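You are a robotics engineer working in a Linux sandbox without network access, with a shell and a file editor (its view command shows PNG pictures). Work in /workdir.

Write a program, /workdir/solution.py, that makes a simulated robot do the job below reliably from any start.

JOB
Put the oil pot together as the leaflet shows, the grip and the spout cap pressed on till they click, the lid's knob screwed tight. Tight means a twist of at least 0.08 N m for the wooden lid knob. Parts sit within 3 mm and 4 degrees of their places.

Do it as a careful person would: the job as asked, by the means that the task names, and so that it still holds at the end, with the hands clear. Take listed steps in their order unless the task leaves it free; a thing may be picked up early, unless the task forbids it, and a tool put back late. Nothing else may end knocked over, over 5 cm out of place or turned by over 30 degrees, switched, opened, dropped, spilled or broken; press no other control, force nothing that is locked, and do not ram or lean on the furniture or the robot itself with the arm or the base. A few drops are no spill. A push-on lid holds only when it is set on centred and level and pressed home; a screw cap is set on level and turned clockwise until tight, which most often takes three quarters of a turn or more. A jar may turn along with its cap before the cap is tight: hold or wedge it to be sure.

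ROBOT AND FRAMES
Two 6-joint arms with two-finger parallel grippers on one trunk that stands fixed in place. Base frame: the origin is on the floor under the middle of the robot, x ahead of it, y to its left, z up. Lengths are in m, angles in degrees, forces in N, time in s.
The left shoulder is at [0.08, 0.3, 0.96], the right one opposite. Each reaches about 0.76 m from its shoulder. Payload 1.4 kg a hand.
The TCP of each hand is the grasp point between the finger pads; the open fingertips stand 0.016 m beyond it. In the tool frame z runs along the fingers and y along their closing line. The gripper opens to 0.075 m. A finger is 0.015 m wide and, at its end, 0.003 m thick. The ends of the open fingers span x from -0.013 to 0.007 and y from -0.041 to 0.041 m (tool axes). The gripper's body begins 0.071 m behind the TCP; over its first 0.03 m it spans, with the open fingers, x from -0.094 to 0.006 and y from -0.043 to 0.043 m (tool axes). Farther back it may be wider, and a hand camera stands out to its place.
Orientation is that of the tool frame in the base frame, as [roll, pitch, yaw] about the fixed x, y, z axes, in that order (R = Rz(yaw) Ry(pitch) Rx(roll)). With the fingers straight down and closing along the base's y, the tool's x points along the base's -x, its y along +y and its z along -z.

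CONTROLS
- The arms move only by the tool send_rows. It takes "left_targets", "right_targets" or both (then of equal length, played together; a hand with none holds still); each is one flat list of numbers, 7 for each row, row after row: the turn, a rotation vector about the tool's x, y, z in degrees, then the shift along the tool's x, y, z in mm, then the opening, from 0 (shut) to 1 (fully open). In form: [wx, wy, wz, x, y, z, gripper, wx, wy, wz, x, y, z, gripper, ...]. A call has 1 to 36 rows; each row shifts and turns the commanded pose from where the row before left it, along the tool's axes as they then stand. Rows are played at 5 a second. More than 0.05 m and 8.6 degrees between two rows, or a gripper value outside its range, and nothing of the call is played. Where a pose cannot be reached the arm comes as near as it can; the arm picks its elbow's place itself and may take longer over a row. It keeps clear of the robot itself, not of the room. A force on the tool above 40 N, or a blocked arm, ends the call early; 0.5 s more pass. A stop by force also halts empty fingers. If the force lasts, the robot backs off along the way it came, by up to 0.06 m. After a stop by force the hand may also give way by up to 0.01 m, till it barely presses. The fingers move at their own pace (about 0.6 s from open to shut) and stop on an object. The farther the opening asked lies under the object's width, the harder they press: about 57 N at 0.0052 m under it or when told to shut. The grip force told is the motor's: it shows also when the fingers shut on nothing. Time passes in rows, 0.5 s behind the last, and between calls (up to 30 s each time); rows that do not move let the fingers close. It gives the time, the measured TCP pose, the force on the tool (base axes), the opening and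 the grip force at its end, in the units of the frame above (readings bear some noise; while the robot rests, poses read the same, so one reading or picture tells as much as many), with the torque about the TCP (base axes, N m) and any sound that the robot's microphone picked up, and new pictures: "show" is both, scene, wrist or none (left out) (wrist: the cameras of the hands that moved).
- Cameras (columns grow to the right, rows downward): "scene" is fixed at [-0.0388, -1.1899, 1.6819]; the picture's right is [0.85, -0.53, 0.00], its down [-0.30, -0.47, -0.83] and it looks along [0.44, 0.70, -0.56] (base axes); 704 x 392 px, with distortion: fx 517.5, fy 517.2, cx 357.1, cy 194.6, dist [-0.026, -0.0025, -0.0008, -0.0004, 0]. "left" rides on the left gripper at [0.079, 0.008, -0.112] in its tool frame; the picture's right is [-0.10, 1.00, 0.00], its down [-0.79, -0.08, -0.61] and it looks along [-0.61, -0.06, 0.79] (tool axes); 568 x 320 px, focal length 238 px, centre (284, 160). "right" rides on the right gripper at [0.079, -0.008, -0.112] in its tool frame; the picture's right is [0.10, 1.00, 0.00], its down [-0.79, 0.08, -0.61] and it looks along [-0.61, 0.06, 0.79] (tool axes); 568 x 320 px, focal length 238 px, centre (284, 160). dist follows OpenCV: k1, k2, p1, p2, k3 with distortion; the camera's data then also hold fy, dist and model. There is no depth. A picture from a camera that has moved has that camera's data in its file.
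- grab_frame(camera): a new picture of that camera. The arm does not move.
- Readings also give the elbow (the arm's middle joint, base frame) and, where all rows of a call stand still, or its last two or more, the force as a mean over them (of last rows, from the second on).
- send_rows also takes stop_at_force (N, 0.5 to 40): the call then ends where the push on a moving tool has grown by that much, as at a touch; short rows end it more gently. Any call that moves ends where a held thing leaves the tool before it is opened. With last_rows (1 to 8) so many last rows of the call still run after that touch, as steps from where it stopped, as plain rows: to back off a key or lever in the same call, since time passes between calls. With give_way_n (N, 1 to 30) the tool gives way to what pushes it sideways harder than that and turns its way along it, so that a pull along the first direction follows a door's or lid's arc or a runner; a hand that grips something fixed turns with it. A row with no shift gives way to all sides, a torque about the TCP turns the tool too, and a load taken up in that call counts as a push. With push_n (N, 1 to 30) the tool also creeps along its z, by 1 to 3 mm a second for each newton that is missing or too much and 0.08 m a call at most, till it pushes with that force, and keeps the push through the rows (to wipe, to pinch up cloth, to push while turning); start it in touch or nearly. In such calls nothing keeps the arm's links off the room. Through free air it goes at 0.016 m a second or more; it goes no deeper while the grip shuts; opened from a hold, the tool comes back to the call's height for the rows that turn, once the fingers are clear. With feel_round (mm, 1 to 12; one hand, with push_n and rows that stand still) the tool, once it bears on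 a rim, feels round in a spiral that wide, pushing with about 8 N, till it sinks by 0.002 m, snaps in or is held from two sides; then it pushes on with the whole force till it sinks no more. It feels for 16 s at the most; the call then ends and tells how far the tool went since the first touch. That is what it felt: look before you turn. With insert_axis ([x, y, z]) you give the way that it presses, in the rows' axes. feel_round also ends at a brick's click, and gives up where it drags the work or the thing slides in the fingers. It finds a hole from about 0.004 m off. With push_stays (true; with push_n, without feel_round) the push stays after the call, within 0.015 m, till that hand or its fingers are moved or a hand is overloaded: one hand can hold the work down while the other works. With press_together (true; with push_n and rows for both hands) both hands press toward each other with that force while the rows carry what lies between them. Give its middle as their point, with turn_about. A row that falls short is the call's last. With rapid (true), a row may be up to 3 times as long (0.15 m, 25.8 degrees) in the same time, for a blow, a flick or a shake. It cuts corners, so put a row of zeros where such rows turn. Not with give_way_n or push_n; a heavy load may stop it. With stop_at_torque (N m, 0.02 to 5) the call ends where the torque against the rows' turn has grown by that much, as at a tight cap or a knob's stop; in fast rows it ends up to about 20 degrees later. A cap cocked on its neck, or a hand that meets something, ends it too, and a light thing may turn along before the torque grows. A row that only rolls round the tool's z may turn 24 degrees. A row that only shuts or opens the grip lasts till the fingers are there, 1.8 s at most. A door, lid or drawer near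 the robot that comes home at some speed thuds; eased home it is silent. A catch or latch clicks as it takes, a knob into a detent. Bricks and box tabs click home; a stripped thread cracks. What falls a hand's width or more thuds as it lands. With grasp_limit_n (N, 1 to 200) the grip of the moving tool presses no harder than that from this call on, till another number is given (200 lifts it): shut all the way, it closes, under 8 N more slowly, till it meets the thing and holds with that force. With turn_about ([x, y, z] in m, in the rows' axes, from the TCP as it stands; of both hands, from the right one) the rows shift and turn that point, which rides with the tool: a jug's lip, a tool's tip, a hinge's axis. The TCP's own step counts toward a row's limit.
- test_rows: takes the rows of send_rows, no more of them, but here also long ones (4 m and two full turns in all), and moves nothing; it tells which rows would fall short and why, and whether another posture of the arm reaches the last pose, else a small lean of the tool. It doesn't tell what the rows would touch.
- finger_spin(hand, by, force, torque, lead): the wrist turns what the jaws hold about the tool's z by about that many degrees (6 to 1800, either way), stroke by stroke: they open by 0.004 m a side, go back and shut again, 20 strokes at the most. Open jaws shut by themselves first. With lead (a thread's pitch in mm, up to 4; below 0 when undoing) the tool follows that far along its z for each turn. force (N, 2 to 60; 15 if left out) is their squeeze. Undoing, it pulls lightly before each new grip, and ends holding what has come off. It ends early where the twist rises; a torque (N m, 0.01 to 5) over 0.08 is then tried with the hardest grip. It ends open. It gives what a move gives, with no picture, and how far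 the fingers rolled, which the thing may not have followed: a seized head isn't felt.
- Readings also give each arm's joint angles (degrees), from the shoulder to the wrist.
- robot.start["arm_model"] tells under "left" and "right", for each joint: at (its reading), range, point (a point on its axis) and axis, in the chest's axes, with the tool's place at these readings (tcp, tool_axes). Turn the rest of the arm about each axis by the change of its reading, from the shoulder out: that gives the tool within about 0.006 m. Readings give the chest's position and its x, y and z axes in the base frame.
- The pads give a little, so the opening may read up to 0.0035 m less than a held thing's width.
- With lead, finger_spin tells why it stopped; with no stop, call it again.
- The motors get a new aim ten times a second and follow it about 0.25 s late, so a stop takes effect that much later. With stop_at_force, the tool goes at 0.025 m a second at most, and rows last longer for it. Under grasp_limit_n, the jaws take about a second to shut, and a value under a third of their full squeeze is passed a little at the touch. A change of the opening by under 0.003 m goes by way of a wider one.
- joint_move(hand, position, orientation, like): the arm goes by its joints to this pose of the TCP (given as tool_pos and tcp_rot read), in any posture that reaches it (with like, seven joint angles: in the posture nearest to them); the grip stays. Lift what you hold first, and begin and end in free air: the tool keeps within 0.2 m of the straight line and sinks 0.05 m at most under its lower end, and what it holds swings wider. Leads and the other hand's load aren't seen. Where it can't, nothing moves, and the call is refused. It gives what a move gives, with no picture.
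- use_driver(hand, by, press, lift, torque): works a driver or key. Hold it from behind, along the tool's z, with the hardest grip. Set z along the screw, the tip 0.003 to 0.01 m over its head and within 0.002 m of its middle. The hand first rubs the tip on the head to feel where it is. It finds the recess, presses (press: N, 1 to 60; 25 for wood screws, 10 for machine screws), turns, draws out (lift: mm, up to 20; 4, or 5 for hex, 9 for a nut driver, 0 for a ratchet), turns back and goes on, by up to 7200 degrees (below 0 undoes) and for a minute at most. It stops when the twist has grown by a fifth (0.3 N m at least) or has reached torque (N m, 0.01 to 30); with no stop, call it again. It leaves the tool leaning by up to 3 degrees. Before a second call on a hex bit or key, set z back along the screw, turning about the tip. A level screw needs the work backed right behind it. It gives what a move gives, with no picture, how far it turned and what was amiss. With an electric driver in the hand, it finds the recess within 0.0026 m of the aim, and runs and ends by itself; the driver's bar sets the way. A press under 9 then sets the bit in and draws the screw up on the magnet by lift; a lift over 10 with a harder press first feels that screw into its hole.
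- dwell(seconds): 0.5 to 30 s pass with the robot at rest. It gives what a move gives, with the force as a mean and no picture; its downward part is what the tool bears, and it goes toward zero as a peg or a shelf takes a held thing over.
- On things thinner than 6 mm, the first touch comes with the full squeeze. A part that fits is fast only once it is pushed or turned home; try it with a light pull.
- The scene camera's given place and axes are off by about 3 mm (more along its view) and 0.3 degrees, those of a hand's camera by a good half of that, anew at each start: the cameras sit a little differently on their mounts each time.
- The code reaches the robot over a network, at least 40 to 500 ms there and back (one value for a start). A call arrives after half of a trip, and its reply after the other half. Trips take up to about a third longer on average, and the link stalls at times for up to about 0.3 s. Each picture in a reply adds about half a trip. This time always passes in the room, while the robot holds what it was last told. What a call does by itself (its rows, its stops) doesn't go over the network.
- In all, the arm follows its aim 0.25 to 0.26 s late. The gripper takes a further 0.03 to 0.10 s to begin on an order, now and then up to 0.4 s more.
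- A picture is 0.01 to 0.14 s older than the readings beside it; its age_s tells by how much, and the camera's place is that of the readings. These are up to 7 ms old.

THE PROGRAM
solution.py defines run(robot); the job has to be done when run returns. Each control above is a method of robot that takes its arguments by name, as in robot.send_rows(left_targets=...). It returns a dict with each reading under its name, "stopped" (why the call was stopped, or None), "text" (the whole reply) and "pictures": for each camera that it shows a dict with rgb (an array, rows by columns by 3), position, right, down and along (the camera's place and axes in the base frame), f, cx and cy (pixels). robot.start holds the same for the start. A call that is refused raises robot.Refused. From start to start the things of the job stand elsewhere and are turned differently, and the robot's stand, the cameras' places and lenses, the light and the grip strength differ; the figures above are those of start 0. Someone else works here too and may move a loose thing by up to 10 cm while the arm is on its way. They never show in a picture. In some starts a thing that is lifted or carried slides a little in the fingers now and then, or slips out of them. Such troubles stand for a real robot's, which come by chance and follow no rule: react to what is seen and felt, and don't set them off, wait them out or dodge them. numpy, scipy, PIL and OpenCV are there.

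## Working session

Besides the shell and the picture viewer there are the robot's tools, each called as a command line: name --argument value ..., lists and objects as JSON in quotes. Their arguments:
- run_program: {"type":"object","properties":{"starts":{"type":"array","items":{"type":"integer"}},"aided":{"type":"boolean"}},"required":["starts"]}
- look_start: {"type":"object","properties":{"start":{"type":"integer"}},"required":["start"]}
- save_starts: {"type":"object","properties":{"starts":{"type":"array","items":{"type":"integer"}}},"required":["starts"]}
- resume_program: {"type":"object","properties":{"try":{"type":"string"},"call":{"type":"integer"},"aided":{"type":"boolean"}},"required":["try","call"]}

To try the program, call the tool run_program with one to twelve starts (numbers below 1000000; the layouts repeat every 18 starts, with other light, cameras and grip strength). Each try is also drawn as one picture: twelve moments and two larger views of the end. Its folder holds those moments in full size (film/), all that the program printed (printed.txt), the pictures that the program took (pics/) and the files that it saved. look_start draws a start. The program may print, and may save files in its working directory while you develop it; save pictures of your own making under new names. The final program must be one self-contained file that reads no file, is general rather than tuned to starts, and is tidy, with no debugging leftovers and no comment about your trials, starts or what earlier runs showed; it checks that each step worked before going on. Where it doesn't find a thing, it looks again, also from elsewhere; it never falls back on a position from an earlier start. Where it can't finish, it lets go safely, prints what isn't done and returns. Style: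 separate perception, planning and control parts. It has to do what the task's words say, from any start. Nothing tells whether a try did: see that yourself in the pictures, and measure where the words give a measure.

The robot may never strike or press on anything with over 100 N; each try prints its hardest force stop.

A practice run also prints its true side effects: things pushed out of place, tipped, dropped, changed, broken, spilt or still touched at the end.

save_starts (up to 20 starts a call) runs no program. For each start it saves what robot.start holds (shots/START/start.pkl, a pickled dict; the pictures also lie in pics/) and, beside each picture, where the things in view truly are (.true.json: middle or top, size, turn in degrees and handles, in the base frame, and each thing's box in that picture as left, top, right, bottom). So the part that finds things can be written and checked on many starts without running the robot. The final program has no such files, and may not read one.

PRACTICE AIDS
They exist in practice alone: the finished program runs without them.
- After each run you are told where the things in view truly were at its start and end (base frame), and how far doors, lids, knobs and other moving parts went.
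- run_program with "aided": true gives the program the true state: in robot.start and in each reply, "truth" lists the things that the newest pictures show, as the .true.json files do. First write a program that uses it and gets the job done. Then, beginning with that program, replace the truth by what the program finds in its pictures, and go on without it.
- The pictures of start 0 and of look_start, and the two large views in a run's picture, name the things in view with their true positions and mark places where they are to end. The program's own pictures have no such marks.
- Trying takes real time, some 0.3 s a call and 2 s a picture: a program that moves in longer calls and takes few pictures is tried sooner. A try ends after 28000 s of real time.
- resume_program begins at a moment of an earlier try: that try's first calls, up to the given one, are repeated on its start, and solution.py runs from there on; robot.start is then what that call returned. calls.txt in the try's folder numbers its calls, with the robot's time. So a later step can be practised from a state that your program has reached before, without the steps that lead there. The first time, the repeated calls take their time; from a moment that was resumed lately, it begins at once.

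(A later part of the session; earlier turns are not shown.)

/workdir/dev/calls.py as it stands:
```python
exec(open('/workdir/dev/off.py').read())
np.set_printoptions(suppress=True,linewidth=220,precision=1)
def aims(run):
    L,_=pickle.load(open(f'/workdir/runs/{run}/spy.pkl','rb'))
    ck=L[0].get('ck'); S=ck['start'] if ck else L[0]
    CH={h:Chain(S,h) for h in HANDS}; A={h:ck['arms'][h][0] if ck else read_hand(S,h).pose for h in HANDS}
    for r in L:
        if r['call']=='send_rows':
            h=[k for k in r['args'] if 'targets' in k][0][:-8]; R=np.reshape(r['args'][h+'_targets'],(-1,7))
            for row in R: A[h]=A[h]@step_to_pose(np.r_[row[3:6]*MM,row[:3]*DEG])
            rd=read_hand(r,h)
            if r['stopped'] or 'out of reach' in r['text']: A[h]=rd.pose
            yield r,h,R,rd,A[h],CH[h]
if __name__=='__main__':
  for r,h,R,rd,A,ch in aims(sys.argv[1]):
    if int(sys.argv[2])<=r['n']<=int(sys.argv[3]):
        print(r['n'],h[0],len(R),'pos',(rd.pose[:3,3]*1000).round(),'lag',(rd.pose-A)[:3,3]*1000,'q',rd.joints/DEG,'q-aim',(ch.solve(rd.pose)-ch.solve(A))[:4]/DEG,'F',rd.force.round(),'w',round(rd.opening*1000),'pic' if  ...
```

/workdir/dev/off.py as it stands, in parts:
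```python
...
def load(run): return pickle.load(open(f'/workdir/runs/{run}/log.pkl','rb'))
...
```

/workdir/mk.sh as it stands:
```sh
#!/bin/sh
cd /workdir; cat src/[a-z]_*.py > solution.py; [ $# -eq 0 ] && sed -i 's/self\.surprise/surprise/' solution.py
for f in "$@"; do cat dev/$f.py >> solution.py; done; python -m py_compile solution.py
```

View /workdir/runs/024_start206/film.png

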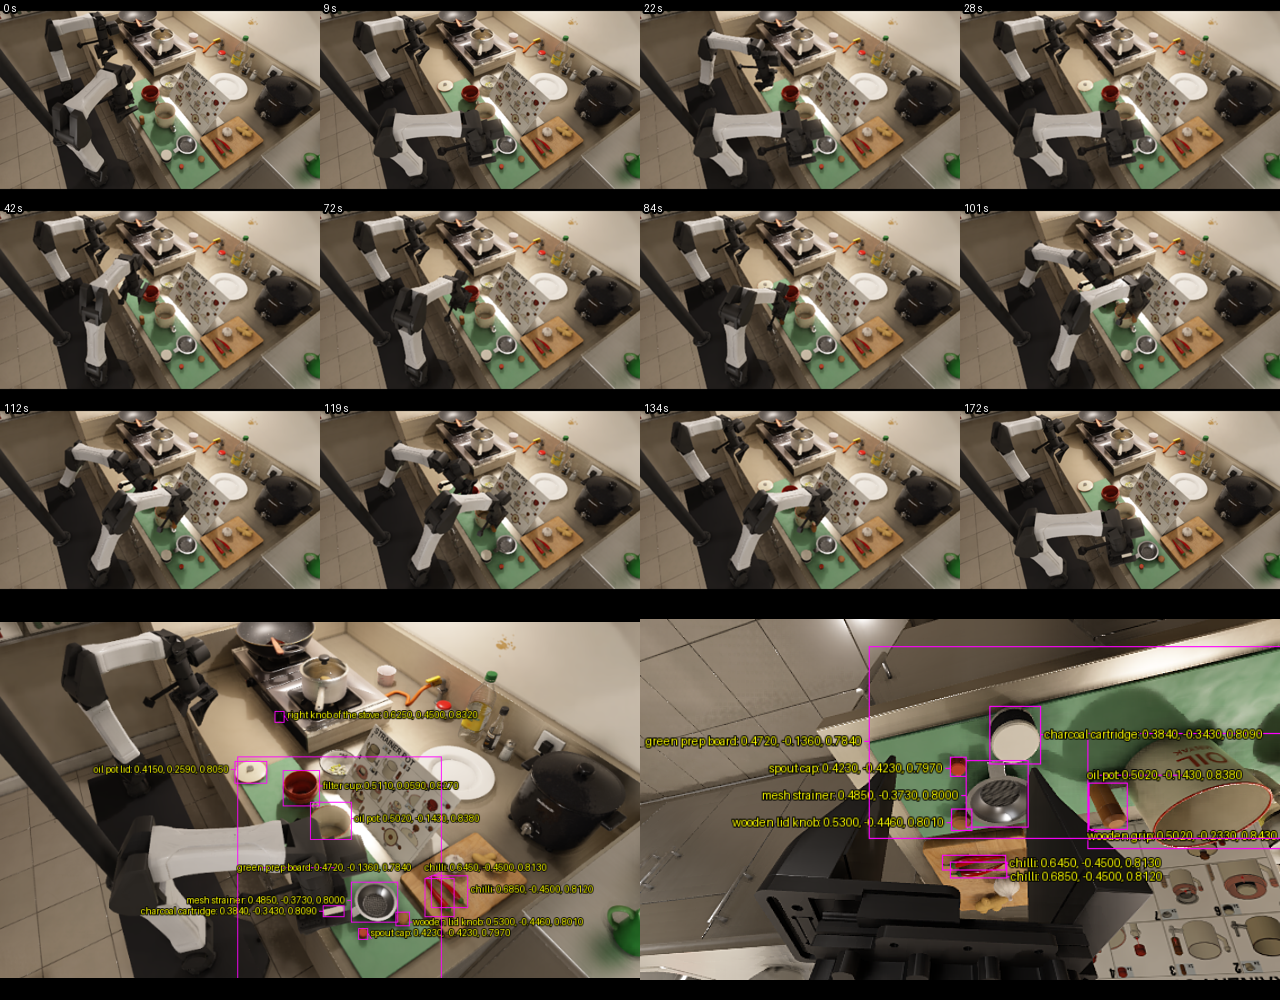

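View /workdir/runs/024_start209/film.png

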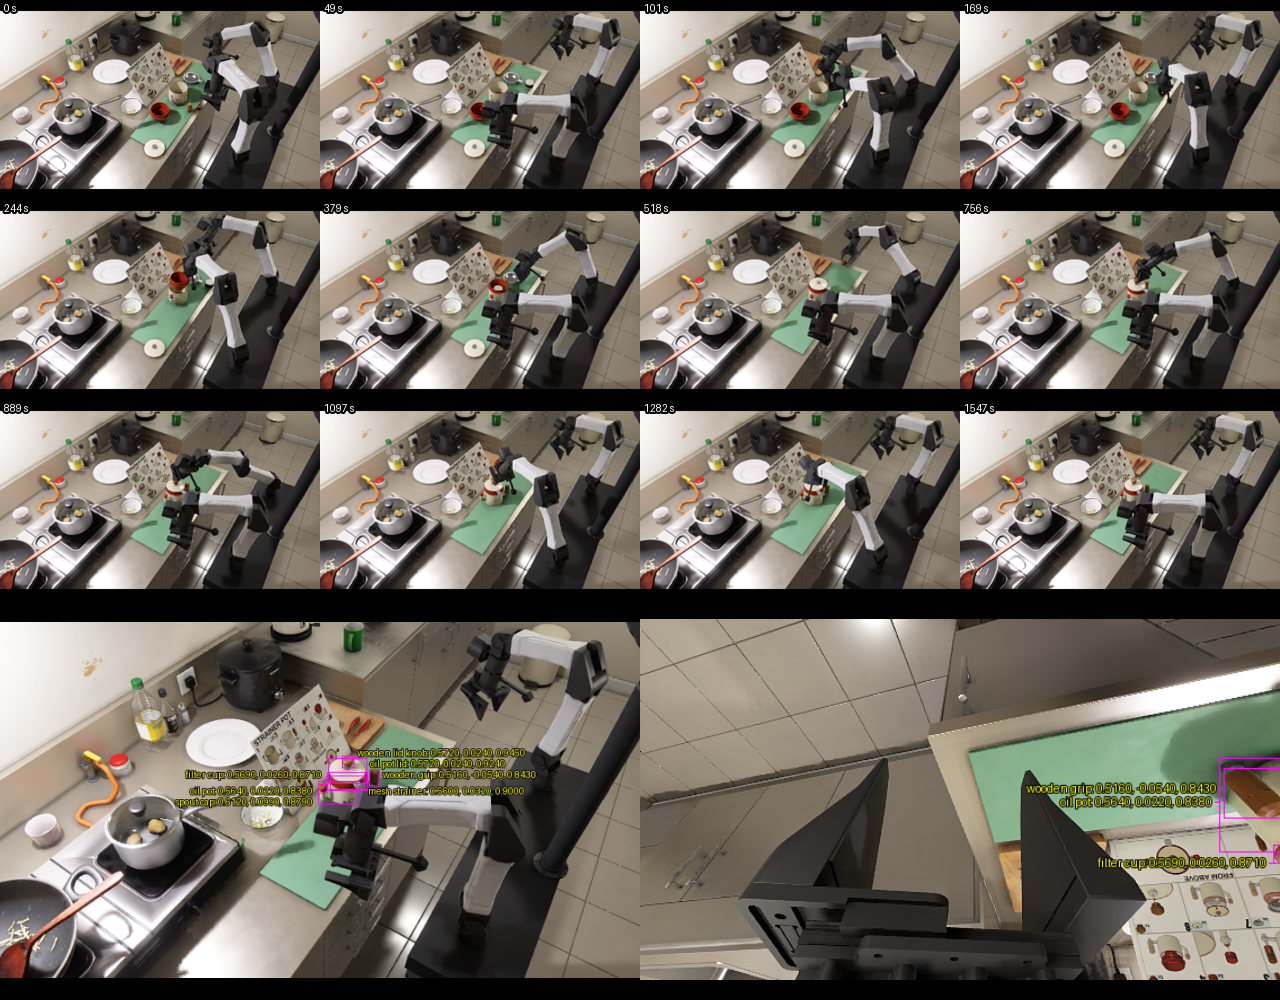

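View /workdir/runs/024_start210/film.png

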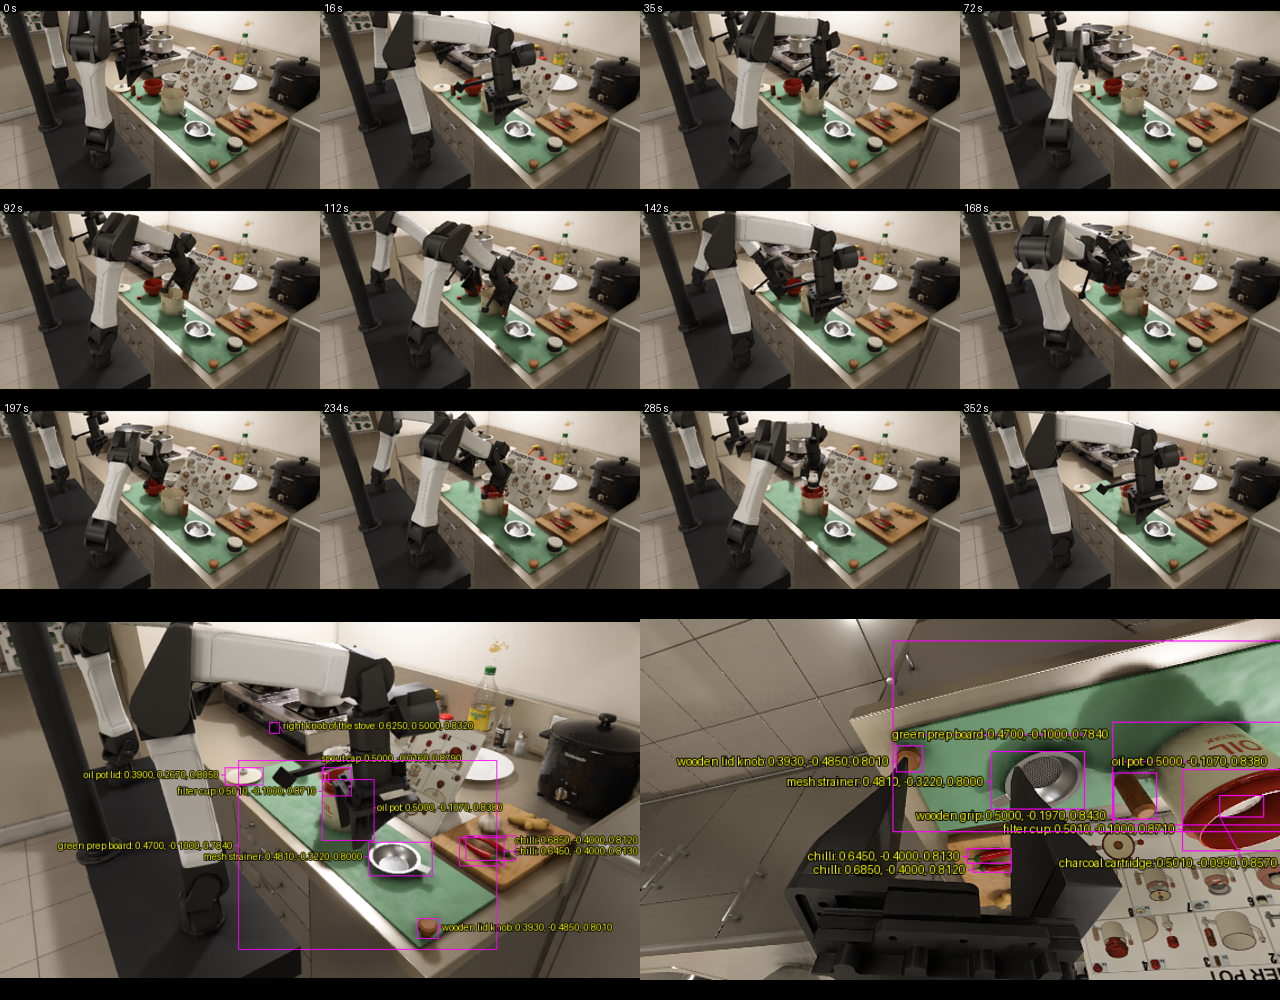

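```bash
cd /workdir && ./mk.sh spy && df -h /workdir | tail -1
```

```text
/dev/vda        252G  6.0G   76G   8% /
```

run_program --starts '[209,206,210,202,208]' --aided true

```text
start 209: the program ran to its end; ended at 1170 s after 638 calls; force stops 0; side effects: none; picture: runs/025_start209/film.png
truly, at the start (base frame, m): oil pot middle [0.55, -0.007, 0.838], turned -90.0 degrees; filter cup middle [0.559, 0.195, 0.827], turned -90.0 degrees; charcoal cartridge middle [0.429, -0.212, 0.809], turned 175.0 degrees; mesh strainer middle [0.549, -0.205, 0.8], turned -90.0 degrees; oil pot lid middle [0.465, 0.392, 0.805], turned -68.0 degrees; wooden lid knob middle [0.568, -0.422, 0.795], turned 153.0 degrees; wooden grip middle [0.436, 0.057, 0.821], turned 72.0 degrees; spout cap middle [0.396, -0.002, 0.789], turned -60.0 degrees; chilli middle [0.695, -0.3, 0.813], turned -96.0 degrees; green prep board middle [0.52, 0.0, 0.784], turned -90.0 degrees; chilli middle [0.735, -0.3, 0.812], turned -82.0 degrees; wooden board middle [0.8, -0.295, 0.791], turned 0.0 degrees; dry goods cupboard door middle [0.419, -0.246, 0.448], turned to 0.0 degrees (shut 0.0, open 108.0)
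truly, at the end (base frame, m): oil pot middle [0.56, 0.019, 0.838], turned -116.0 degrees; filter cup middle [0.563, 0.026, 0.871], turned 158.0 degrees; mesh strainer middle [0.548, 0.026, 0.9], turned -93.0 degrees; oil pot lid middle [0.563, 0.026, 0.924], turned -122.0 degrees; wooden lid knob middle [0.563, 0.026, 0.945], turned -109.0 degrees; wooden grip middle [0.52, -0.062, 0.843], turned 15.0 degrees; spout cap middle [0.599, 0.101, 0.879], turned -61.0 degrees; chilli middle [0.695, -0.3, 0.813], turned -96.0 degrees
truly, parts that move: dry goods cupboard door turns from 0 (shut) to 108 (open) degrees: 0 at the start, 0 to 0 on the way, 0 at the end; right knob of the stove turns from 0 (shut) to 160 (open) degrees: 0 at the start, 0 to 0 on the way, 0 at the end; top drawer slides from 0 (shut) to 475 (open) mm: 0 at the start, 0 to 0 on the way, 0 at the end; second drawer slides from 0 (shut) to 475 (open) mm: 0 at the start, 0 to 0 on the way, 0 at the end; third drawer slides from 0 (shut) to 475 (open) mm: 0 at the start, 0 to 0 on the way, 0 at the end
Done: find the parts.
Done: put the grip on.
Done: put the cap on.
Setback: stopped in row 8 (left hand): the held thing left the tool; the commanded pose is now the measured one.
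Setback: the cup cannot be made out.
Setback: stopped in row 8 (left hand): the held thing left the tool; the commanded pose is now the measured one.
Done: put the cup on.
Done: put the cartridge on.
Done: put the strainer on.
Done: put the lid on.
Done: put the knob on.
Setback: the fingers missed the knob.
Done: screw the knob tight.
Done: set the strainer and the lid straight.
The oil pot is put together.

start 206: the program ran to its end; ended at 1042 s after 496 calls; force stops 0; side effects: none; picture: runs/025_start206/film.png
truly, at the start (base frame, m): oil pot middle [0.502, -0.143, 0.838], turned -90.0 degrees; filter cup middle [0.511, 0.059, 0.827], turned -90.0 degrees; charcoal cartridge middle [0.384, -0.343, 0.809], turned -79.0 degrees; mesh strainer middle [0.499, -0.341, 0.8], turned -90.0 degrees; oil pot lid middle [0.415, 0.259, 0.805], turned -108.0 degrees; wooden lid knob middle [0.53, -0.446, 0.801], turned 42.0 degrees; wooden grip middle [0.376, -0.084, 0.821], turned 169.0 degrees; spout cap middle [0.423, -0.423, 0.797], turned 98.0 degrees; green prep board middle [0.472, -0.136, 0.784], turned -90.0 degrees; right knob of the stove middle [0.625, 0.45, 0.832], turned to 0.0 degrees (shut 0.0, open 160.0)
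truly, at the end (base frame, m): oil pot middle [0.503, -0.143, 0.838], turned -91.0 degrees; filter cup middle [0.503, -0.135, 0.871], turned -112.0 degrees; mesh strainer middle [0.49, -0.136, 0.9], turned -91.0 degrees; oil pot lid middle [0.504, -0.137, 0.924], turned -164.0 degrees; wooden lid knob middle [0.504, -0.137, 0.945], turned 63.0 degrees; wooden grip middle [0.502, -0.233, 0.843], turned 151.0 degrees; spout cap middle [0.504, -0.052, 0.879], turned 133.0 degrees; green prep board middle [0.472, -0.136, 0.784], turned -90.0 degrees; right knob of the stove middle [0.625, 0.45, 0.832], turned to 0.0 degrees (shut 0.0, open 160.0); chilli middle [0.645, -0.45, 0.813], turned -96.0 degrees; chilli middle [0.685, -0.45, 0.812], turned -82.0 degrees
truly, parts that move: right knob of the stove turns from 0 (shut) to 160 (open) degrees: 0 at the start, 0 to 0 on the way, 0 at the end; top drawer slides from 0 (shut) to 475 (open) mm: 0 at the start, 0 to 0 on the way, 0 at the end; second drawer slides from 0 (shut) to 475 (open) mm: 0 at the start, 0 to 0 on the way, 0 at the end; dry goods cupboard door turns from 0 (shut) to 108 (open) degrees: 0 at the start, 0 to 0 on the way, 0 at the end; third drawer slides from 0 (shut) to 475 (open) mm: 0 at the start, 0 to 0 on the way, 0 at the end; right pan cupboard door turns from 0 (shut) to 108 (open) degrees: 0 at the start, 0 to 0 on the way, 0 at the end
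Done: find the parts.
Done: put the grip on.
Done: put the cap on.
Done: put the cup on.
Setback: the cartridge cannot be made out.
Done: put the cartridge on.
Done: put the strainer on.
Done: put the lid on.
Done: put the knob on.
Done: screw the knob tight.
Done: set the strainer and the lid straight.
The oil pot is put together.

start 210: the program ran to its end; ended at 1049 s after 585 calls; force stops 0; side effects: none; picture: runs/025_start210/film.png
truly, at the start (base frame, m): oil pot middle [0.5, -0.107, 0.838], turned -90.0 degrees; filter cup middle [0.51, 0.095, 0.827], turned -90.0 degrees; charcoal cartridge middle [0.526, -0.468, 0.809], turned 108.0 degrees; mesh strainer middle [0.481, -0.322, 0.8], turned 19.0 degrees; oil pot lid middle [0.39, 0.267, 0.805], turned 63.0 degrees; wooden lid knob middle [0.393, -0.485, 0.801], turned -4.0 degrees; wooden grip middle [0.411, 0.158, 0.821], turned 51.0 degrees; spout cap middle [0.414, 0.097, 0.797], turned -32.0 degrees; green prep board middle [0.47, -0.1, 0.784], turned -90.0 degrees; right knob of the stove middle [0.625, 0.5, 0.832], turned to 0.0 degrees (shut 0.0, open 160.0)
truly, at the end (base frame, m): oil pot middle [0.502, -0.107, 0.838], turned -91.0 degrees; filter cup middle [0.503, -0.099, 0.871], turned -111.0 degrees; mesh strainer middle [0.489, -0.101, 0.9], turned -90.0 degrees; oil pot lid middle [0.502, -0.101, 0.924], turned -18.0 degrees; wooden lid knob middle [0.502, -0.101, 0.945], turned 26.0 degrees; wooden grip middle [0.501, -0.197, 0.843], turned 14.0 degrees; spout cap middle [0.503, -0.016, 0.879], turned -68.0 degrees; right knob of the stove middle [0.625, 0.5, 0.832], turned to 0.0 degrees (shut 0.0, open 160.0); green prep board middle [0.47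, -0.1, 0.784], turned -90.0 degrees; chilli middle [0.645, -0.4, 0.813], turned -96.0 degrees; chilli middle [0.685, -0.4, 0.812], turned -82.0 degrees
truly, parts that move: right knob of the stove turns from 0 (shut) to 160 (open) degrees: 0 at the start, 0 to 0 on the way, 0 at the end; top drawer slides from 0 (shut) to 475 (open) mm: 0 at the start, 0 to 0 on the way, 0 at the end; second drawer slides from 0 (shut) to 475 (open) mm: 0 at the start, 0 to 0 on the way, 0 at the end; third drawer slides from 0 (shut) to 475 (open) mm: 0 at the start, 0 to 0 on the way, 0 at the end; dry goods cupboard door turns from 0 (shut) to 108 (open) degrees: 0 at the start, 0 to 0 on the way, 0 at the end; right pan cupboard door turns from 0 (shut) to 108 (open) degrees: 0 at the start, 0 to 0 on the way, 0 at the end
Done: find the parts.
Done: put the grip on.
Done: put the cap on.
Done: put the cup on.
Done: put the cartridge on.
Done: put the strainer on.
Setback: stopped in row 8 (left hand): the held thing left the tool; the commanded pose is now the measured one.
Done: put the lid on.
Done: put the knob on.
Done: screw the knob tight.
Done: set the strainer and the lid straight.
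The oil pot is put together.

start 202: the program ran to its end; ended at 1138 s after 564 calls; force stops 0; side effects: none; picture: runs/025_start202/film.png
truly, at the start (base frame, m): oil pot middle [0.462, -0.133, 0.838], turned 178.0 degrees; filter cup middle [0.504, 0.034, 0.827], turned -70.0 degrees; charcoal cartridge middle [0.505, -0.393, 0.809], turned -114.0 degrees; mesh strainer middle [0.497, -0.269, 0.8], turned -90.0 degrees; oil pot lid middle [0.453, 0.342, 0.805], turned -108.0 degrees; wooden lid knob middle [0.47, -0.458, 0.801], turned 145.0 degrees; wooden grip middle [0.368, 0.081, 0.821], turned 137.0 degrees; spout cap middle [0.396, 0.009, 0.797], turned -163.0 degrees; white bowl with a dark rim middle [0.68, 0.2, 0.81], turned -90.0 degrees
truly, at the end (base frame, m): oil pot middle [0.455, -0.086, 0.838], turned -175.0 degrees; filter cup middle [0.463, -0.085, 0.871], turned -72.0 degrees; mesh strainer middle [0.461, -0.074, 0.9], turned -175.0 degrees; oil pot lid middle [0.462, -0.087, 0.924], turned 145.0 degrees; wooden lid knob middle [0.462, -0.087, 0.945], turned -178.0 degrees; wooden grip middle [0.365, -0.094, 0.843], turned 107.0 degrees; spout cap middle [0.546, -0.079, 0.879], turned -164.0 degrees; chilli middle [0.645, -0.35, 0.813], turned -96.0 degrees; right knob of the stove middle [0.625, 0.55, 0.832], turned to 0.0 degrees (shut 0.0, open 160.0); green prep board middle [0.471, -0.064, 0.784], turned -90.0 degrees; chilli middle [0.685, -0.35, 0.812], turned -82.0 degrees
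truly, parts that move: right knob of the stove turns from 0 (shut) to 160 (open) degrees: 0 at the start, 0 to 0 on the way, 0 at the end; top drawer slides from 0 (shut) to 475 (open) mm: 0 at the start, 0 to 0 on the way, 0 at the end; second drawer slides from 0 (shut) to 475 (open) mm: 0 at the start, 0 to 0 on the way, 0 at the end; third drawer slides from 0 (shut) to 475 (open) mm: 0 at the start, 0 to 0 on the way, 0 at the end; dry goods cupboard door turns from 0 (shut) to 108 (open) degrees: 0 at the start, 0 to 0 on the way, 0 at the end
Done: find the parts.
Setback: the pot cannot be made out.
Done: put the grip on.
Done: put the cap on.
Done: put the cup on.
Done: put the cartridge on.
Done: put the strainer on.
Done: put the lid on.
Done: put the knob on.
Done: screw the knob tight.
Done: set the strainer and the lid straight.
The oil pot is put together.

start 208: the program ran to its end; ended at 822 s after 397 calls; force stops 0; side effects: none; picture: runs/025_start208/film.png
truly, at the start (base frame, m): oil pot middle [0.578, -0.061, 0.838], turned 100.0 degrees; filter cup middle [0.541, 0.193, 0.827], turned -174.0 degrees; charcoal cartridge middle [0.437, -0.463, 0.806], turned 19.0 degrees; mesh strainer middle [0.562, -0.397, 0.8], turned 16.0 degrees; oil pot lid middle [0.52, 0.361, 0.804], turned 75.0 degrees; wooden lid knob middle [0.421, -0.215, 0.801], turned 102.0 degrees; wooden grip middle [0.543, -0.241, 0.821], turned -11.0 degrees; spout cap middle [0.391, -0.065, 0.791], turned 90.0 degrees
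truly, at the end (base frame, m): oil pot middle [0.578, -0.061, 0.838], turned 100.0 degrees; filter cup middle [0.541, 0.193, 0.827], turned -174.0 degrees; charcoal cartridge middle [0.437, -0.463, 0.806], turned 19.0 degrees; mesh strainer middle [0.562, -0.397, 0.8], turned 16.0 degrees; oil pot lid middle [0.52, 0.361, 0.804], turned 75.0 degrees; wooden lid knob middle [0.421, -0.215, 0.801], turned 102.0 degrees; wooden grip middle [0.562, 0.028, 0.843], turned -32.0 degrees; spout cap middle [0.514, -0.234, 0.799], turned 30.0 degrees; chilli middle [0.695, -0.35, 0.813], turned -96.0 degrees
truly, parts that move: right knob of the stove turns from 0 (shut) to 160 (open) degrees: 0 at the start, 0 to 0 on the way, 0 at the end; top drawer slides from 0 (shut) to 475 (open) mm: 0 at the start, 0 to 0 on the way, 0 at the end; dry goods cupboard door turns from 0 (shut) to 108 (open) degrees: 0 at the start, 0 to 0 on the way, 0 at the end; second drawer slides from 0 (shut) to 475 (open) mm: 0 at the start, 0 to 0 on the way, 0 at the end
Done: find the parts.
Setback: the grip does not go on.
Done: put the grip on.
Setback: the cap does not go on.
Setback: the cap does not go on.
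Setback: the cap does not go on.
Setback: the cap does not go on.
Setback: the cap does not go on.
Setback: the cap does not go on.
Setback: the cap does not go on.
Setback: the cap does not go on.
Setback: the cap does not go on.
Setback: the cap does not go on.
Setback: the cap does not go on.
Setback: the cap does not go on.
Setback: the cap does not go on.
Setback: the cap does not go on.
Setback: the cap does not go on.
Not done: put the cap on; put the cup on; put the cartridge on; put the strainer on; put the lid on; put the knob on; screw the knob tight; set the strainer and the lid straight.
```

```bash
cd /workdir && awk '/step 8/{p=1} p' runs/025_start209/trace.txt | grep -v -E "fingers|settle" | cut -c1-250 | head -70
```

```text
[373 672s 972r] CHECKPOINT step 8
[374 678s 979r]   travel left [285.4 382.2 999. ] q [-20.  -4. 104.  72.  92.  -2.] err [-0.  -0.9  1.3 -0.3  0.1  0. ]
[375 680s 980r]   travel right [539.9  -5.1 988.3] q [34. 29. 78. 19. 93.  0.] err [ 0.6 -1.1  1.6 -0.3  0.  -0.4]
[376 681s 982r] look 92 right knob+.88/69/.9/1.0/3 cap+.62/13/1.0/.1/0 lid+.91/122/1.0/.6/2
[378 683s 986r] look 93 right knob+.90/71/.9/1.0/4 cap?.61/11/1.0/.1/-1 lid+.91/128/1.0/.6/1
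[383 688s 991r]   sink -1.8 -1.0,1.7,7.2 L1 F2 | -0.8,0.8,2.9 L1 F1 | 0.1,0.7,1.3 L1 F2 | 1.2,-0.7,-1.8 L-1 F1
[390 695s 1004r] look 94 right cup+.60/46/1.0/.2/12 knob+.84/41/.9/1.0/8 lid+.85/174/1.0/1.0/7
[390 695s 1004r]   before REL 0 lidyaw -109.0 knobz 0.028 t0 lid [-0.3  0.9] TRUE[-1.   0.   0.2] t0 str TRUE[-0.2  1.5  0.1] t0 y1 cup TRUE[-1.  0.  0.] t0 inhand [12.2  0.5 20. ]
[393 706s 1047r]   twist 96 stop False shift [-0.9 -0.7]
[399 714s 1063r] look 95 right cup+.57/36/1.0/.2/3 knob+.85/40/.9/1.0/5 lid+.83/166/1.0/1.0/3
[399 714s 1063r]   before REL -91 lidyaw -113.0 knobz 0.028 t0 lid [-3.   1.3] TRUE[-4.   1.   0.2] t0 str TRUE[-2.8  2.5  0.1] t0 y-1 cup TRUE[-2.  1.  0.] t0 inhand [10.   0.4 24.2]
[402 726s 1113r]   twist 96 stop False shift [-1.7 -5. ]
[407 734s 1130r] look 96 right cup+.57/34/1.0/.2/2 knob+.86/42/.9/1.0/4 lid+.85/172/1.0/1.0/5
[407 734s 1130r]   before REL -185 lidyaw -113.0 knobz 0.028 t0 lid [-3.2  0.4] TRUE[-4.  -1.   0.2] t0 str TRUE[-2.8  0.5  0.1] t0 y-1 cup TRUE[-1.  0.  0.] t0 inhand [12.   0.4 21.5]
[410 743s 1169r]   twist 96 stop False shift [ 0.1 -5. ]
[416 752s 1184r] look 97 right cup+.64/46/1.0/.2/2 knob+.79/37/.9/1.0/3 lid+.80/159/1.0/1.0/6
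[416 752s 1184r]   before REL -278 lidyaw -114.0 knobz 0.027 t0 lid [-3.5 -0.4] TRUE[-4.  -1.2  1.2] t0 str TRUE[-3.5  0.3  0.1] t0 y-1 cup TRUE[-2.  -0.2  0. ] t0 inhand [ 6.8  0.4 20.7]
[419 763s 1233r]   twist 96 stop False shift [ 1.4 -5. ]
[424 770s 1247r] look 98 right cup+.64/35/1.0/.2/1 knob+.84/42/.9/1.0/4 lid+.86/173/1.0/1.0/5
[424 770s 1247r]   before REL -372 lidyaw -115.0 knobz 0.027 t0 lid [-4.4 -0.7] TRUE[-5.  -1.2  1.2] t0 str TRUE[-3.5 -0.7  0.1] t0 y-1 cup TRUE[-2.  -0.2  0. ] t0 inhand [12.6  1.  22.8]
[427 781s 1287r]   twist 96 stop False shift [ 2.5 -5. ]
[433 789s 1305r] look 99 right cup+.60/32/1.0/.2/1 knob+.79/41/.9/1.0/4 lid+.87/175/.9/1.0/5
[433 789s 1305r]   before REL -465 lidyaw -117.0 knobz 0.027 t0 lid [-3.9 -1.5] TRUE[-4.  -2.2  0.2] t0 str TRUE[-2.3 -0.7  0.1] t0 y-2 cup TRUE[-1.  -0.1  0. ] t0 inhand [13.7  0.6 22.5]
[435 791s 1319r]   TEXT {'stop_at_torque': 0.05} stopped in row 4 (right hand): the torque grew by the amount asked; the commanded pose is now the measured one
[435 793s 1319r]   twist 96 stop True shift [ 3.7 -5. ]
[440 799s 1331r] look 100 right cup+.96/50/1.0/.2/8 knob+.77/36/1.0/1.0/4 lid+.68/134/1.0/1.0/10
[440 799s 1331r]   before REL -478 lidyaw -117.0 knobz 0.027 t0 lid [-3.5 -0.3] TRUE[-3.  -0.2  0.2] t0 str TRUE[-3.6  1.3  0.1] t0 y-1 cup TRUE[-1.  -0.1  0. ] t0 inhand [ 9.5  0.2 22.5]
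[443 807s 1367r]   twist 26 stop False shift [ 1.1 -5. ]
[449 814s 1380r] look 101 right cup+1.00/38/1.0/.2/3 knob+.80/37/1.0/1.0/6 lid+.65/127/1.0/1.0/6
[449 814s 1380r]   before REL -501 lidyaw -118.0 knobz 0.027 t0 lid [-4.5  2.2] TRUE[-5.1  1.4  0.2] t0 str TRUE[-4.1  0.9  0.1] t0 y-1 cup TRUE[-2.   0.5  0. ] t0 inhand [11.   0.5 24.9]
[452 824s 1418r]   twist 20 stop False shift [-3.8 -5. ]
[457 830s 1431r] look 102 right cup+.61/39/1.0/.2/4 knob+.79/38/.9/1.0/6 lid+.82/165/1.0/.9/3
[457 830s 1431r]   before REL -518 lidyaw -119.0 knobz 0.027 t0 lid [-5.6  1.4] TRUE[-4.   0.2  1.2] t0 str TRUE[-2.9  0.8  0.1] t0 y-1 cup TRUE[-2.   0.4  0. ] t0 inhand [ 9.7  0.4 22.6]
[459 832s 1444r]   TEXT {'stop_at_torque': 0.05} stopped in row 4 (right hand): the torque grew by the amount asked; the commanded pose is now the measured one
[459 834s 1444r]   twist 96 stop True shift [-2. -5.]
[465 840s 1459r] look 103 right cup+1.00/44/1.0/.2/8 knob+.79/38/1.0/1.0/3 lid+.68/134/1.0/1.0/11
[465 840s 1459r]   before REL -530 lidyaw -119.0 knobz 0.027 t0 lid [-4.5  1.3] TRUE[-3.1  1.3  0.2] t0 str TRUE[-3.   1.8  0.1] t0 y-1 cup TRUE[-2.   0.4  0. ] t0 inhand [11.4  0.5 20.9]
[468 849s 1495r]   twist 26 stop False shift [-1.9 -5. ]
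[474 856s 1512r] look 104 right cup+1.00/39/1.0/.2/3 knob+.81/39/1.0/1.0/5 lid+.72/141/1.0/1.0/5
[474 856s 1512r]   before REL -554 lidyaw -120.0 knobz 0.027 t0 lid [-5.5  2.6] TRUE[-4.1  1.   1.2] t0 str TRUE[-2.9  0.6  0.1] t0 y0 cup TRUE[-2.  -0.8  0. ] t0 inhand [10.7  0.4 23.6]
[477 865s 1560r]   twist 20 stop False shift [-4.5 -5. ]
[482 872s 1573r] look 105 right cup+.70/43/1.0/.1/17 knob+.82/37/.9/1.0/4 lid+.81/160/1.0/.9/4
[482 872s 1573r]   before REL -569 lidyaw -124.0 knobz 0.026 t0 lid [-7.4  2.7] TRUE[-4.3  1.4  0.2] t0 str TRUE[-3.1  0.9  0.1] t0 y-1 cup TRUE[-2.1 -0.3  0. ] t0 inhand [ 9.4  0.5 24.3]
[484 874s 1587r]   TEXT {'stop_at_torque': 0.05} stopped in row 4 (right hand): the torque grew by the amount asked; the commanded pose is now the measured one
[484 875s 1587r]   twist 96 stop True shift [-4.6 -5. ]
[489 881s 1598r] look 106 right cup+1.00/45/1.0/.2/9 knob+.78/38/1.0/1.0/5 lid+.68/132/1.0/.9/10
[489 881s 1598r]   before REL -582 lidyaw -124.0 knobz 0.026 t0 lid [-5.1  3.1] TRUE[-2.5  2.5  0.2] t0 str TRUE[-3.3  1.7  0.1] t0 y0 cup TRUE[-2.  -0.4  0. ] t0 inhand [10.9  0.4 20.5]
[492 890s 1635r]   twist 26 stop False shift [-5. -5.]
[498 896s 1650r] look 107 right cup+1.00/40/1.0/.2/4 knob+.82/37/1.0/1.0/6 lid+.72/136/1.0/.9/6
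[498 896s 1650r]   before REL -607 lidyaw -125.0 knobz 0.026 t0 lid [-5.9  4.2] TRUE[-3.7  3.4  0.2] t0 str TRUE[-2.3  1.9  0.1] t0 y0 cup TRUE[-1.2  0.7  0. ] t0 inhand [10.6  0.5 23.8]
[501 906s 1697r]   twist 20 stop False shift [-5. -5.]
[507 913s 1711r] look 108 right pot?.18/9/.0/.0/-1 cup+.73/44/1.0/.2/10 knob+.70/33/.9/1.0/5 lid+.81/160/1.0/.9/4
[507 913s 1711r]   before REL -626 lidyaw -126.0 knobz 0.026 t0 lid [-6.4  2.5] TRUE[-3.4  1.   0.2] t0 str TRUE[-3.1  2.4  0.1] t0 y0 cup TRUE[-1.2  0.4  0. ] t0 inhand [10.3  0.2 24.2]
[510 924s 1760r]   twist 96 stop False shift [-4. -5.]
[517 933s 1775r] look 109 right pot?.38/5/.0/.0/-1 cup+.79/57/1.0/.2/6 knob+.58/29/.8/1.0/4 lid+.78/158/1.0/.9/13
[517 933s 1775r]   before REL -721 lidyaw -127.0 knobz 0.026 t0 lid [-6.4  0.4] TRUE[-3.  -0.9  1.2] t0 str TRUE[-2.9  1.4  0.1] t0 y0 cup TRUE[-1.4  1.4  0. ] t0 inhand [ 8.4  0.2 22.6]
[520 945s 1822r]   twist 96 stop False shift [ 0.2 -5. ]
[526 953s 1843r] look 110 right cup+.63/34/1.0/.2/2 knob+.58/30/.9/1.0/5 lid+.84/167/1.0/.9/5
[526 953s 1843r]   before REL -816 lidyaw -127.0 knobz 0.026 t0 lid [-7.5  0.3] TRUE[-3.8 -2.1  1.2] t0 str TRUE[-3.9  0.2  0.1] t0 y1 cup TRUE[-2.2  0.2  0. ] t0 inhand [13.3  0.6 24.8]
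[529 965s 1899r]   twist 96 stop False shift [ 0.4 -5. ]
[536 974s 1918r] look 111 right cup+.75/57/1.0/.2/9 knob+.64/38/.9/1.0/5 lid+.79/163/1.0/.9/9
[536 974s 1918r]   before REL -911 lidyaw -127.0 knobz 0.026 t0 lid [-7.1 -0.9] TRUE[-3.8 -2.1  1.2] t0 str TRUE[-2.5 -1.6  0.1] t0 y1 cup TRUE[-1.2  0.4  0. ] t0 inhand [ 6.8 -0.1 20. ]
[539 985s 1975r]   twist 96 stop False shift [ 2.3 -5. ]
[544 992s 1992r] look 112 right cup+.60/35/1.0/.2/3 knob+.77/23/.9/1.0/3 lid+.83/167/1.0/.9/2
[544 992s 1992r]   before REL -1004 lidyaw -128.0 knobz 0.025 t0 lid [-7.7 -0.8] TRUE[-4.7 -2.5  0.2] t0 str TRUE[-3.7 -0.9  0.1] t0 y2 cup TRUE[-2.2  0.1  0. ] t0 inhand [12.9  0.9 23.2]
[546 994s 2009r]   TEXT {'stop_at_torque': 0.05} stopped in row 2 (right hand): the torque grew by the amount asked; the commanded pose is now the measured one
[546 996s 2009r]   twist 96 stop True shift [ 2.8 -5. ]
[552 1002s 2024r] look 113 right cup+.98/44/1.0/.2/7 knob+.84/42/1.0/1.0/3 lid+.72/141/1.0/.9/9
[552 1002s 2024r]   before REL -1011 lidyaw -128.0 knobz 0.025 t0 lid [-6.8 -0.8] TRUE[-4.7 -2.5  1.2] t0 str TRUE[-3.7 -0.9  0.1] t0 y2 cup TRUE[-2.2  0.1  0. ] t0 inhand [12.5  0.  23.2]
[555 1011s 2067r]   twist 26 stop False shift [ 2.8 -5. ]
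```

```bash
cd /workdir && cat > dev/pot.py <<'E'
import pickle,sys,numpy as np
L,_=pickle.load(open(f'/workdir/runs/{sys.argv[1]}/spy.pkl','rb')); name=sys.argv[2] if len(sys.argv)>2 else 'oil pot'; last=None; out=[]
for r in L:
    for t in r.get('truth') or []:
        if t['name']==name or name!='oil pot' and name in t['name']:
            v=np.r_[np.array(t['centre'])*1000,t['yaw'],t['tilt']]
            if last is None or np.abs(v-last).max()>1.5: out.append(f"{r['n']}:{v.round().astype(int).tolist()}".replace(' ','')); last=v
print(*out)
E
python dev/pot.py 025_start209; awk '/^\[555 /{p=1} p' runs/025_start209/trace.txt | grep -v -E "fingers|settle|travel" | cut -c1-220 | head -50; python dev/calls.py 025_start209 390 402; grep -c "twist" runs/02[25]*/trace.txt | tr '\n' ' '
```

```text
0:[550,-7,838,-90,0] 401:[551,-5,838,-90,0] 442:[551,-3,838,-93,0] 451:[551,-1,838,-94,0] 476:[551,4,838,-98,0] 500:[551,7,838,-101,0] 554:[552,13,838,-106,0] 591:[557,17,838,-112,0] 599:[560,19,838,-116,0]
[555 1011s 2067r]   twist 26 stop False shift [ 2.8 -5. ]
[563 1021s 2086r]   backoff left [285.7 383.5 997.9]
[563 1021s 2086r]   backoff right [541.4   8.6 992.3]
[563 1021s 2086r] CHECKPOINT rec
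[563 1021s 2086r] SEEK knob
[566 1033s 2098r] look 114 left grip?.03/1/.1/.3/-1 knob+.90/78/1.0/1.0/8 lid+1.00/91/1.0/.4/3
[566 1033s 2098r] found knob err[-4.4 -5.1 -0.5] tilt 0.2/0
[568 1036s 2102r] look 115 left cup?1.00/8/.0/.0/-1 grip?.11/2/1.0/.0/-1 knob+.79/64/1.0/1.0/4 lid+1.00/150/1.0/.8/1
[570 1038s 2105r] look 116 left cup?.92/11/.0/.0/-1 grip?.00/0/.5/.1/-1 knob+.75/46/1.0/1.0/0 lid+.99/149/1.0/.8/0
[575 1043s 2110r]   sink -1.8 1.1,1.3,7.8 L1 F2 | 0.8,1.6,3.6 L1 F2 | 0.3,-0.2,0.9 L0 F3 | -0.4,0.5,-1.8 L-2 F-2
[581 1050s 2121r] look 117 left cup+.73/30/.8/.1/6 grip?.15/7/.0/.2/-1 knob+.94/49/.9/1.0/2 cap?.00/0/.1/.8/-1 lid+.84/174/1.0/.9/5
[581 1050s 2121r]   before REL -1040 lidyaw -130.0 knobz 0.025 t0 lid [-5.3  0.9] TRUE[-3.7  1.1  0.2] t0 str TRUE[-2.8  1.5  0.1] t0 y3 cup TRUE[-1.5  0.7 -0. ] t0 inhand [13.8 -0.3 21.8]
[583 1052s 2136r]   TEXT {'stop_at_torque': 0.05} stopped in row 5 (left hand): the torque grew by the amount asked; the commanded pose is now the measured one
[583 1054s 2136r]   twist 96 stop True shift [-0.7 -5. ]
[589 1062s 2153r] look 118 left cup+.90/47/.6/.1/7 grip-.04/3/.7/.7/-1 knob+.86/44/1.0/1.0/4 cap+.57/17/1.0/.1/10 lid+.81/164/1.0/.9/3
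[589 1062s 2153r]   before REL -1059 lidyaw -131.0 knobz 0.025 t0 lid [-6.9 -0.3] TRUE[-1.5  0.7  1.2] t0 str TRUE[-1.8  1.8  0.1] t0 y3 cup TRUE[-1.8  1.6 -0. ] t0 inhand [12.6 -0.1 25.1]
[592 1070s 2189r]   twist 26 stop False shift [ 0.6 -5. ]
[597 1076s 2206r] look 119 left pot?.00/0/.0/.0/-1 cup+1.00/51/.4/.1/18 grip-.10/4/.7/.6/-1 knob+.73/22/1.0/1.0/3 cap?.41/17/.9/.5/-1 lid+.77/153/1.0/.9/6
[597 1076s 2206r]   before REL -1075 lidyaw -137.0 knobz 0.025 t0 lid [-3.1  4.3] TRUE[1.  4.1 1.2] t0 str TRUE[0.6 3.6 0.1] t0 y3 cup TRUE[-1.   1.1  0. ] t0 inhand [ 7.5 -0.3 27.6]
[599 1079s 2227r]   TEXT {'stop_at_torque': 0.08} stopped in row 6 (left hand): the torque grew by the amount asked; the commanded pose is now the measured one
[599 1082s 2227r]   twist 20 stop True shift [-5. -5.]
[602 1087s 2232r] CHECKPOINT step 9
[604 1090s 2235r] look 120 left pot?.12/11/.0/.0/-1 cup?.65/53/.5/.3/-1 grip-.27/17/.8/1.0/-1 knob+.94/44/.9/.9/13 cap-.22/11/.5/.8/-1 lid+.87/125/1.0/.9/4
[606 1094s 2239r] look 121 left pot?.35/16/.9/.3/-1 cup+.60/50/.9/.3/8 grip-.24/17/.5/.7/-1 knob+.85/51/.9/1.0/4 cap?.09/1/.3/.7/-1 lid+.91/134/1.0/.9/1
[608 1099s 2244r] look 122 left pot?.73/11/.0/.0/-1 cup+.74/50/1.0/.2/8 knob+.58/26/1.0/.7/1 lid+.84/132/1.0/.9/6
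[611 1110s 2254r] look 123 right pot?.46/11/1.0/.2/-1 cup+.66/37/.8/.3/1 knob+.91/40/.9/1.0/0 cap-.00/0/.0/.5/-1 lid+.95/135/1.0/.9/3
[611 1110s 2254r] inspected lid 4
[611 1110s 2254r]    SITS cup [-4.9  2.5 -0.2  0.5 -0.2 -0. ] TRUE[-0.1  1.   0. ] t0
[611 1110s 2254r]    SITS strainer [-4.2  4.4  0.2  0.4 -0.2  1.9] TRUE[-0.3  3.7  0.1] t0 y4
[611 1110s 2254r]    SITS lid [-3.4  6.6  0.5  0.3 -0.2  1.9] TRUE[-0.1  5.4  0.2] t0
[611 1110s 2255r]   turn strainer True 4 [22.4  2. ] err[-5.3 -3.8 -0.1] tilt 0.6/0 yaw -0.7
[611 1110s 2255r]    SITS strainer [ -4.2   4.4   0.2   0.4  -0.1 -19.8] TRUE[-0.3  3.7  0.1] t0 y4
[611 1110s 2255r] CHECKPOINT slide
[611 1110s 2255r] SLIDE strainer [561.3  20.  887.8]
[614 1124s 2266r] look 124 left pot+.69/82/.9/.5/26 cup+.90/77/1.0/.2/9 grip-.00/0/.2/1.0/-1 knob+.83/35/1.0/1.0/3 cap-.04/2/.2/1.0/-1 lid+.87/45/1.0/.5/2
[616 1126s 2268r] look 125 left pot+.76/84/1.0/.6/5 cup+.88/78/.8/.2/4 grip-.03/2/.3/1.0/-1 knob+.88/38/.9/1.0/1 cap-.02/1/.2/1.0/-1 lid+.96/48/1.0/.5/1
[619 1130s 2271r]   sink -2.0 -0.4,-0.3,5.8 L-2 F0 | -1.5,0.8,-2.0 L-7 F-1
[627 1139s 2292r] SLID True strainer [559.   20.4 887.6]
[629 1142s 2295r] look 126 left pot?.39/16/1.0/.2/-1 cup+.99/74/.9/.3/1 grip-.00/0/.1/.8/-1 knob+.92/55/.9/1.0/2 cap-.10/5/.3/.8/-1 lid+.89/129/1.0/.9/3
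[631 1146s 2298r] look 127 left pot+.88/14/1.0/.2/3 cup+.88/86/.9/.3/4 grip-.15/9/.5/.5/-1 knob+.82/47/.9/1.0/1 cap-.27/7/.2/.8/-1 lid+.95/147/1.0/.9/5
[633 1152s 2304r] look 128 left pot+.72/13/.0/.0/1 cup+.69/84/.9/.4/12 knob+.61/20/1.0/.9/11 lid+.81/130/1.0/.9/9
[636 1163s 2313r] look 129 right pot?.33/9/1.0/.2/-1 cup+.76/59/.8/.3/1 knob+.78/38/.9/1.0/1 cap?.00/0/.0/.3/-1 lid+.98/147/1.0/.9/3
[636 1163s 2313r] inspected lid 4
[636 1163s 2313r]    SITS cup [-0.6 -1.   0.1  0.3 -0.1 -0. ] TRUE[-0.6 -0.4  0. ] t0
[636 1163s 2313r]    SITS strainer [-0.6 -1.3  0.4  0.3 -0.1  0.9] TRUE[ 0.7 -1.4  0.1] t0 y23
[636 1163s 2313r]    SITS lid [-0.7 -0.3  0.6  0.4 -0.1  0.9] TRUE[-0.6 -0.4  0.2] t0
[636 1163s 2315r]   turn strainer True 4 [42.5  2. ] err[-3.6 -3.8  0.2] tilt 0.5/0 yaw 0.5
[636 1163s 2315r]    SITS strainer [-0.6 -1.3  0.4  0.3 -0.1  1.6] TRUE[ 0.7 -1.4  0.1] t0 y23
[636 1163s 2315r] CHECKPOINT step 10
[638 1170s 2321r] END
390 r 1 pos [547.   5. 968.] lag [-0.8  2.8 -1.3] q [ 24.4  44.2  56.3  41.5  52.5 -44.7] q-aim [ 0.3  0.1  0.1 -0.4] F [2. 1. 2.] w 32 pic 
391 r 5 pos [546.   7. 964.] lag [ 5.3 10.9 37.9] q [ 24.6  44.1  57.2  40.5  52.6 -44.2] q-aim [ 0.2 -2.8 -0.9 -2.1] F [-12.  -5.   3.] w 32  
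392 r 20 pos [536.  22. 970.] lag [14.1  3.1 39.4] q [ 42.9  44.9  55.7  41.3 131.9  44.5] q-aim [ 0.1 -2.4 -1.1 -3.2] F [4. 6. 9.] w 32  
393 r 4 pos [536.  22. 972.] lag [ 0.1 -0.2  4.9] q [ 43.1  44.4  56.4  40.6 132.7  44.4] q-aim [ 0.3 -0.7  0.7 -0.9] F [-5. -5. -0.] w 32  
394 r 2 pos [535.  23. 972.] lag [-0.5  0.4  4.5] q [ 43.2  44.4  56.5  40.6 132.5  44.5] q-aim [ 0.3 -0.7  0.9 -0.9] F [2. 2. 2.] w 50  
395 r 14 pos [544.   8. 967.] lag [-2.3  3.7 -0.7] q [ 24.9  43.2  58.1  40.2  52.7 -44.5] q-aim [ 0.4 -0.3  0.8 -0.8] F [-3. -1. -1.] w 50  
396 r 1 pos [545.   5. 967.] lag [-3.1  3.7 -1.5] q [ 24.5  43.2  58.   40.4  52.7 -44.5] q-aim [ 0.5 -0.6  1.4 -1.2] F [-14.  -5.  -3.] w 50  
397 r 1 pos [546.   4. 969.] lag [-2.7  3.7 -0.6] q [ 24.4  43.5  57.2  41.   52.7 -44.5] q-aim [ 0.5 -0.5  1.2 -1.1] F [-5. -1. -1.] w 50  
398 r 2 pos [547.   4. 969.] lag [-2.3  3.5 -0.7] q [ 24.3  43.7  56.9  41.2  52.6 -44.4] q-aim [ 0.4 -0.4  1.  -1. ] F [-4. -1. -0.] w 32  
399 r 1 pos [547.   4. 969.] lag [-2.3  3.5 -0.7] q [ 24.3  43.7  56.9  41.2  52.6 -44.4] q-aim [ 0.4 -0.4  1.  -1. ] F [-1. -0.  0.] w 32 pic 
400 r 5 pos [547.   6. 966.] lag [ 6.3 11.6 39.5] q [ 24.5  43.7  57.7  40.   52.7 -43.9] q-aim [ 0.2 -2.6 -1.3 -2.1] F [ 5.  0. 10.] w 32  
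401 r 20 pos [531.  25. 971.] lag [13.2  5.5 39.9] q [ 43.5  44.1  56.7  41.3 132.1  44.6] q-aim [ 0.3 -2.6 -1.  -3.7] F [-5. -5.  4.] w 32  
402 r 4 pos [530.  23. 975.] lag [ 0.2 -1.4  6.5] q [ 43.5  43.4  57.4  40.8 132.5  44.5] q-aim [ 0.1 -0.9  0.6 -0.5] F [ 9. 10.  6.] w 32  
runs/022_start100/trace.txt:14 runs/022_start105/trace.txt:13 runs/022_start107/trace.txt:12 runs/022_start108/trace.txt:12 runs/022_start109/trace.txt:13 runs/022_start120/trace.txt:13 runs/022_start132/trace.txt:0 runs/022_start135/trace.txt:11 runs/022_start147/trace.txt:14 runs/022_start152/trace.txt:12 runs/022_start5/trace.txt:12 runs/022_start6/trace.txt:14 runs/025_start202/trace.txt:12 runs/025_start206/trace.txt:12 runs/025_start208/trace.txt:0 runs/025_start209/trace.txt:23 runs/025_start210/trace.txt:13 
```

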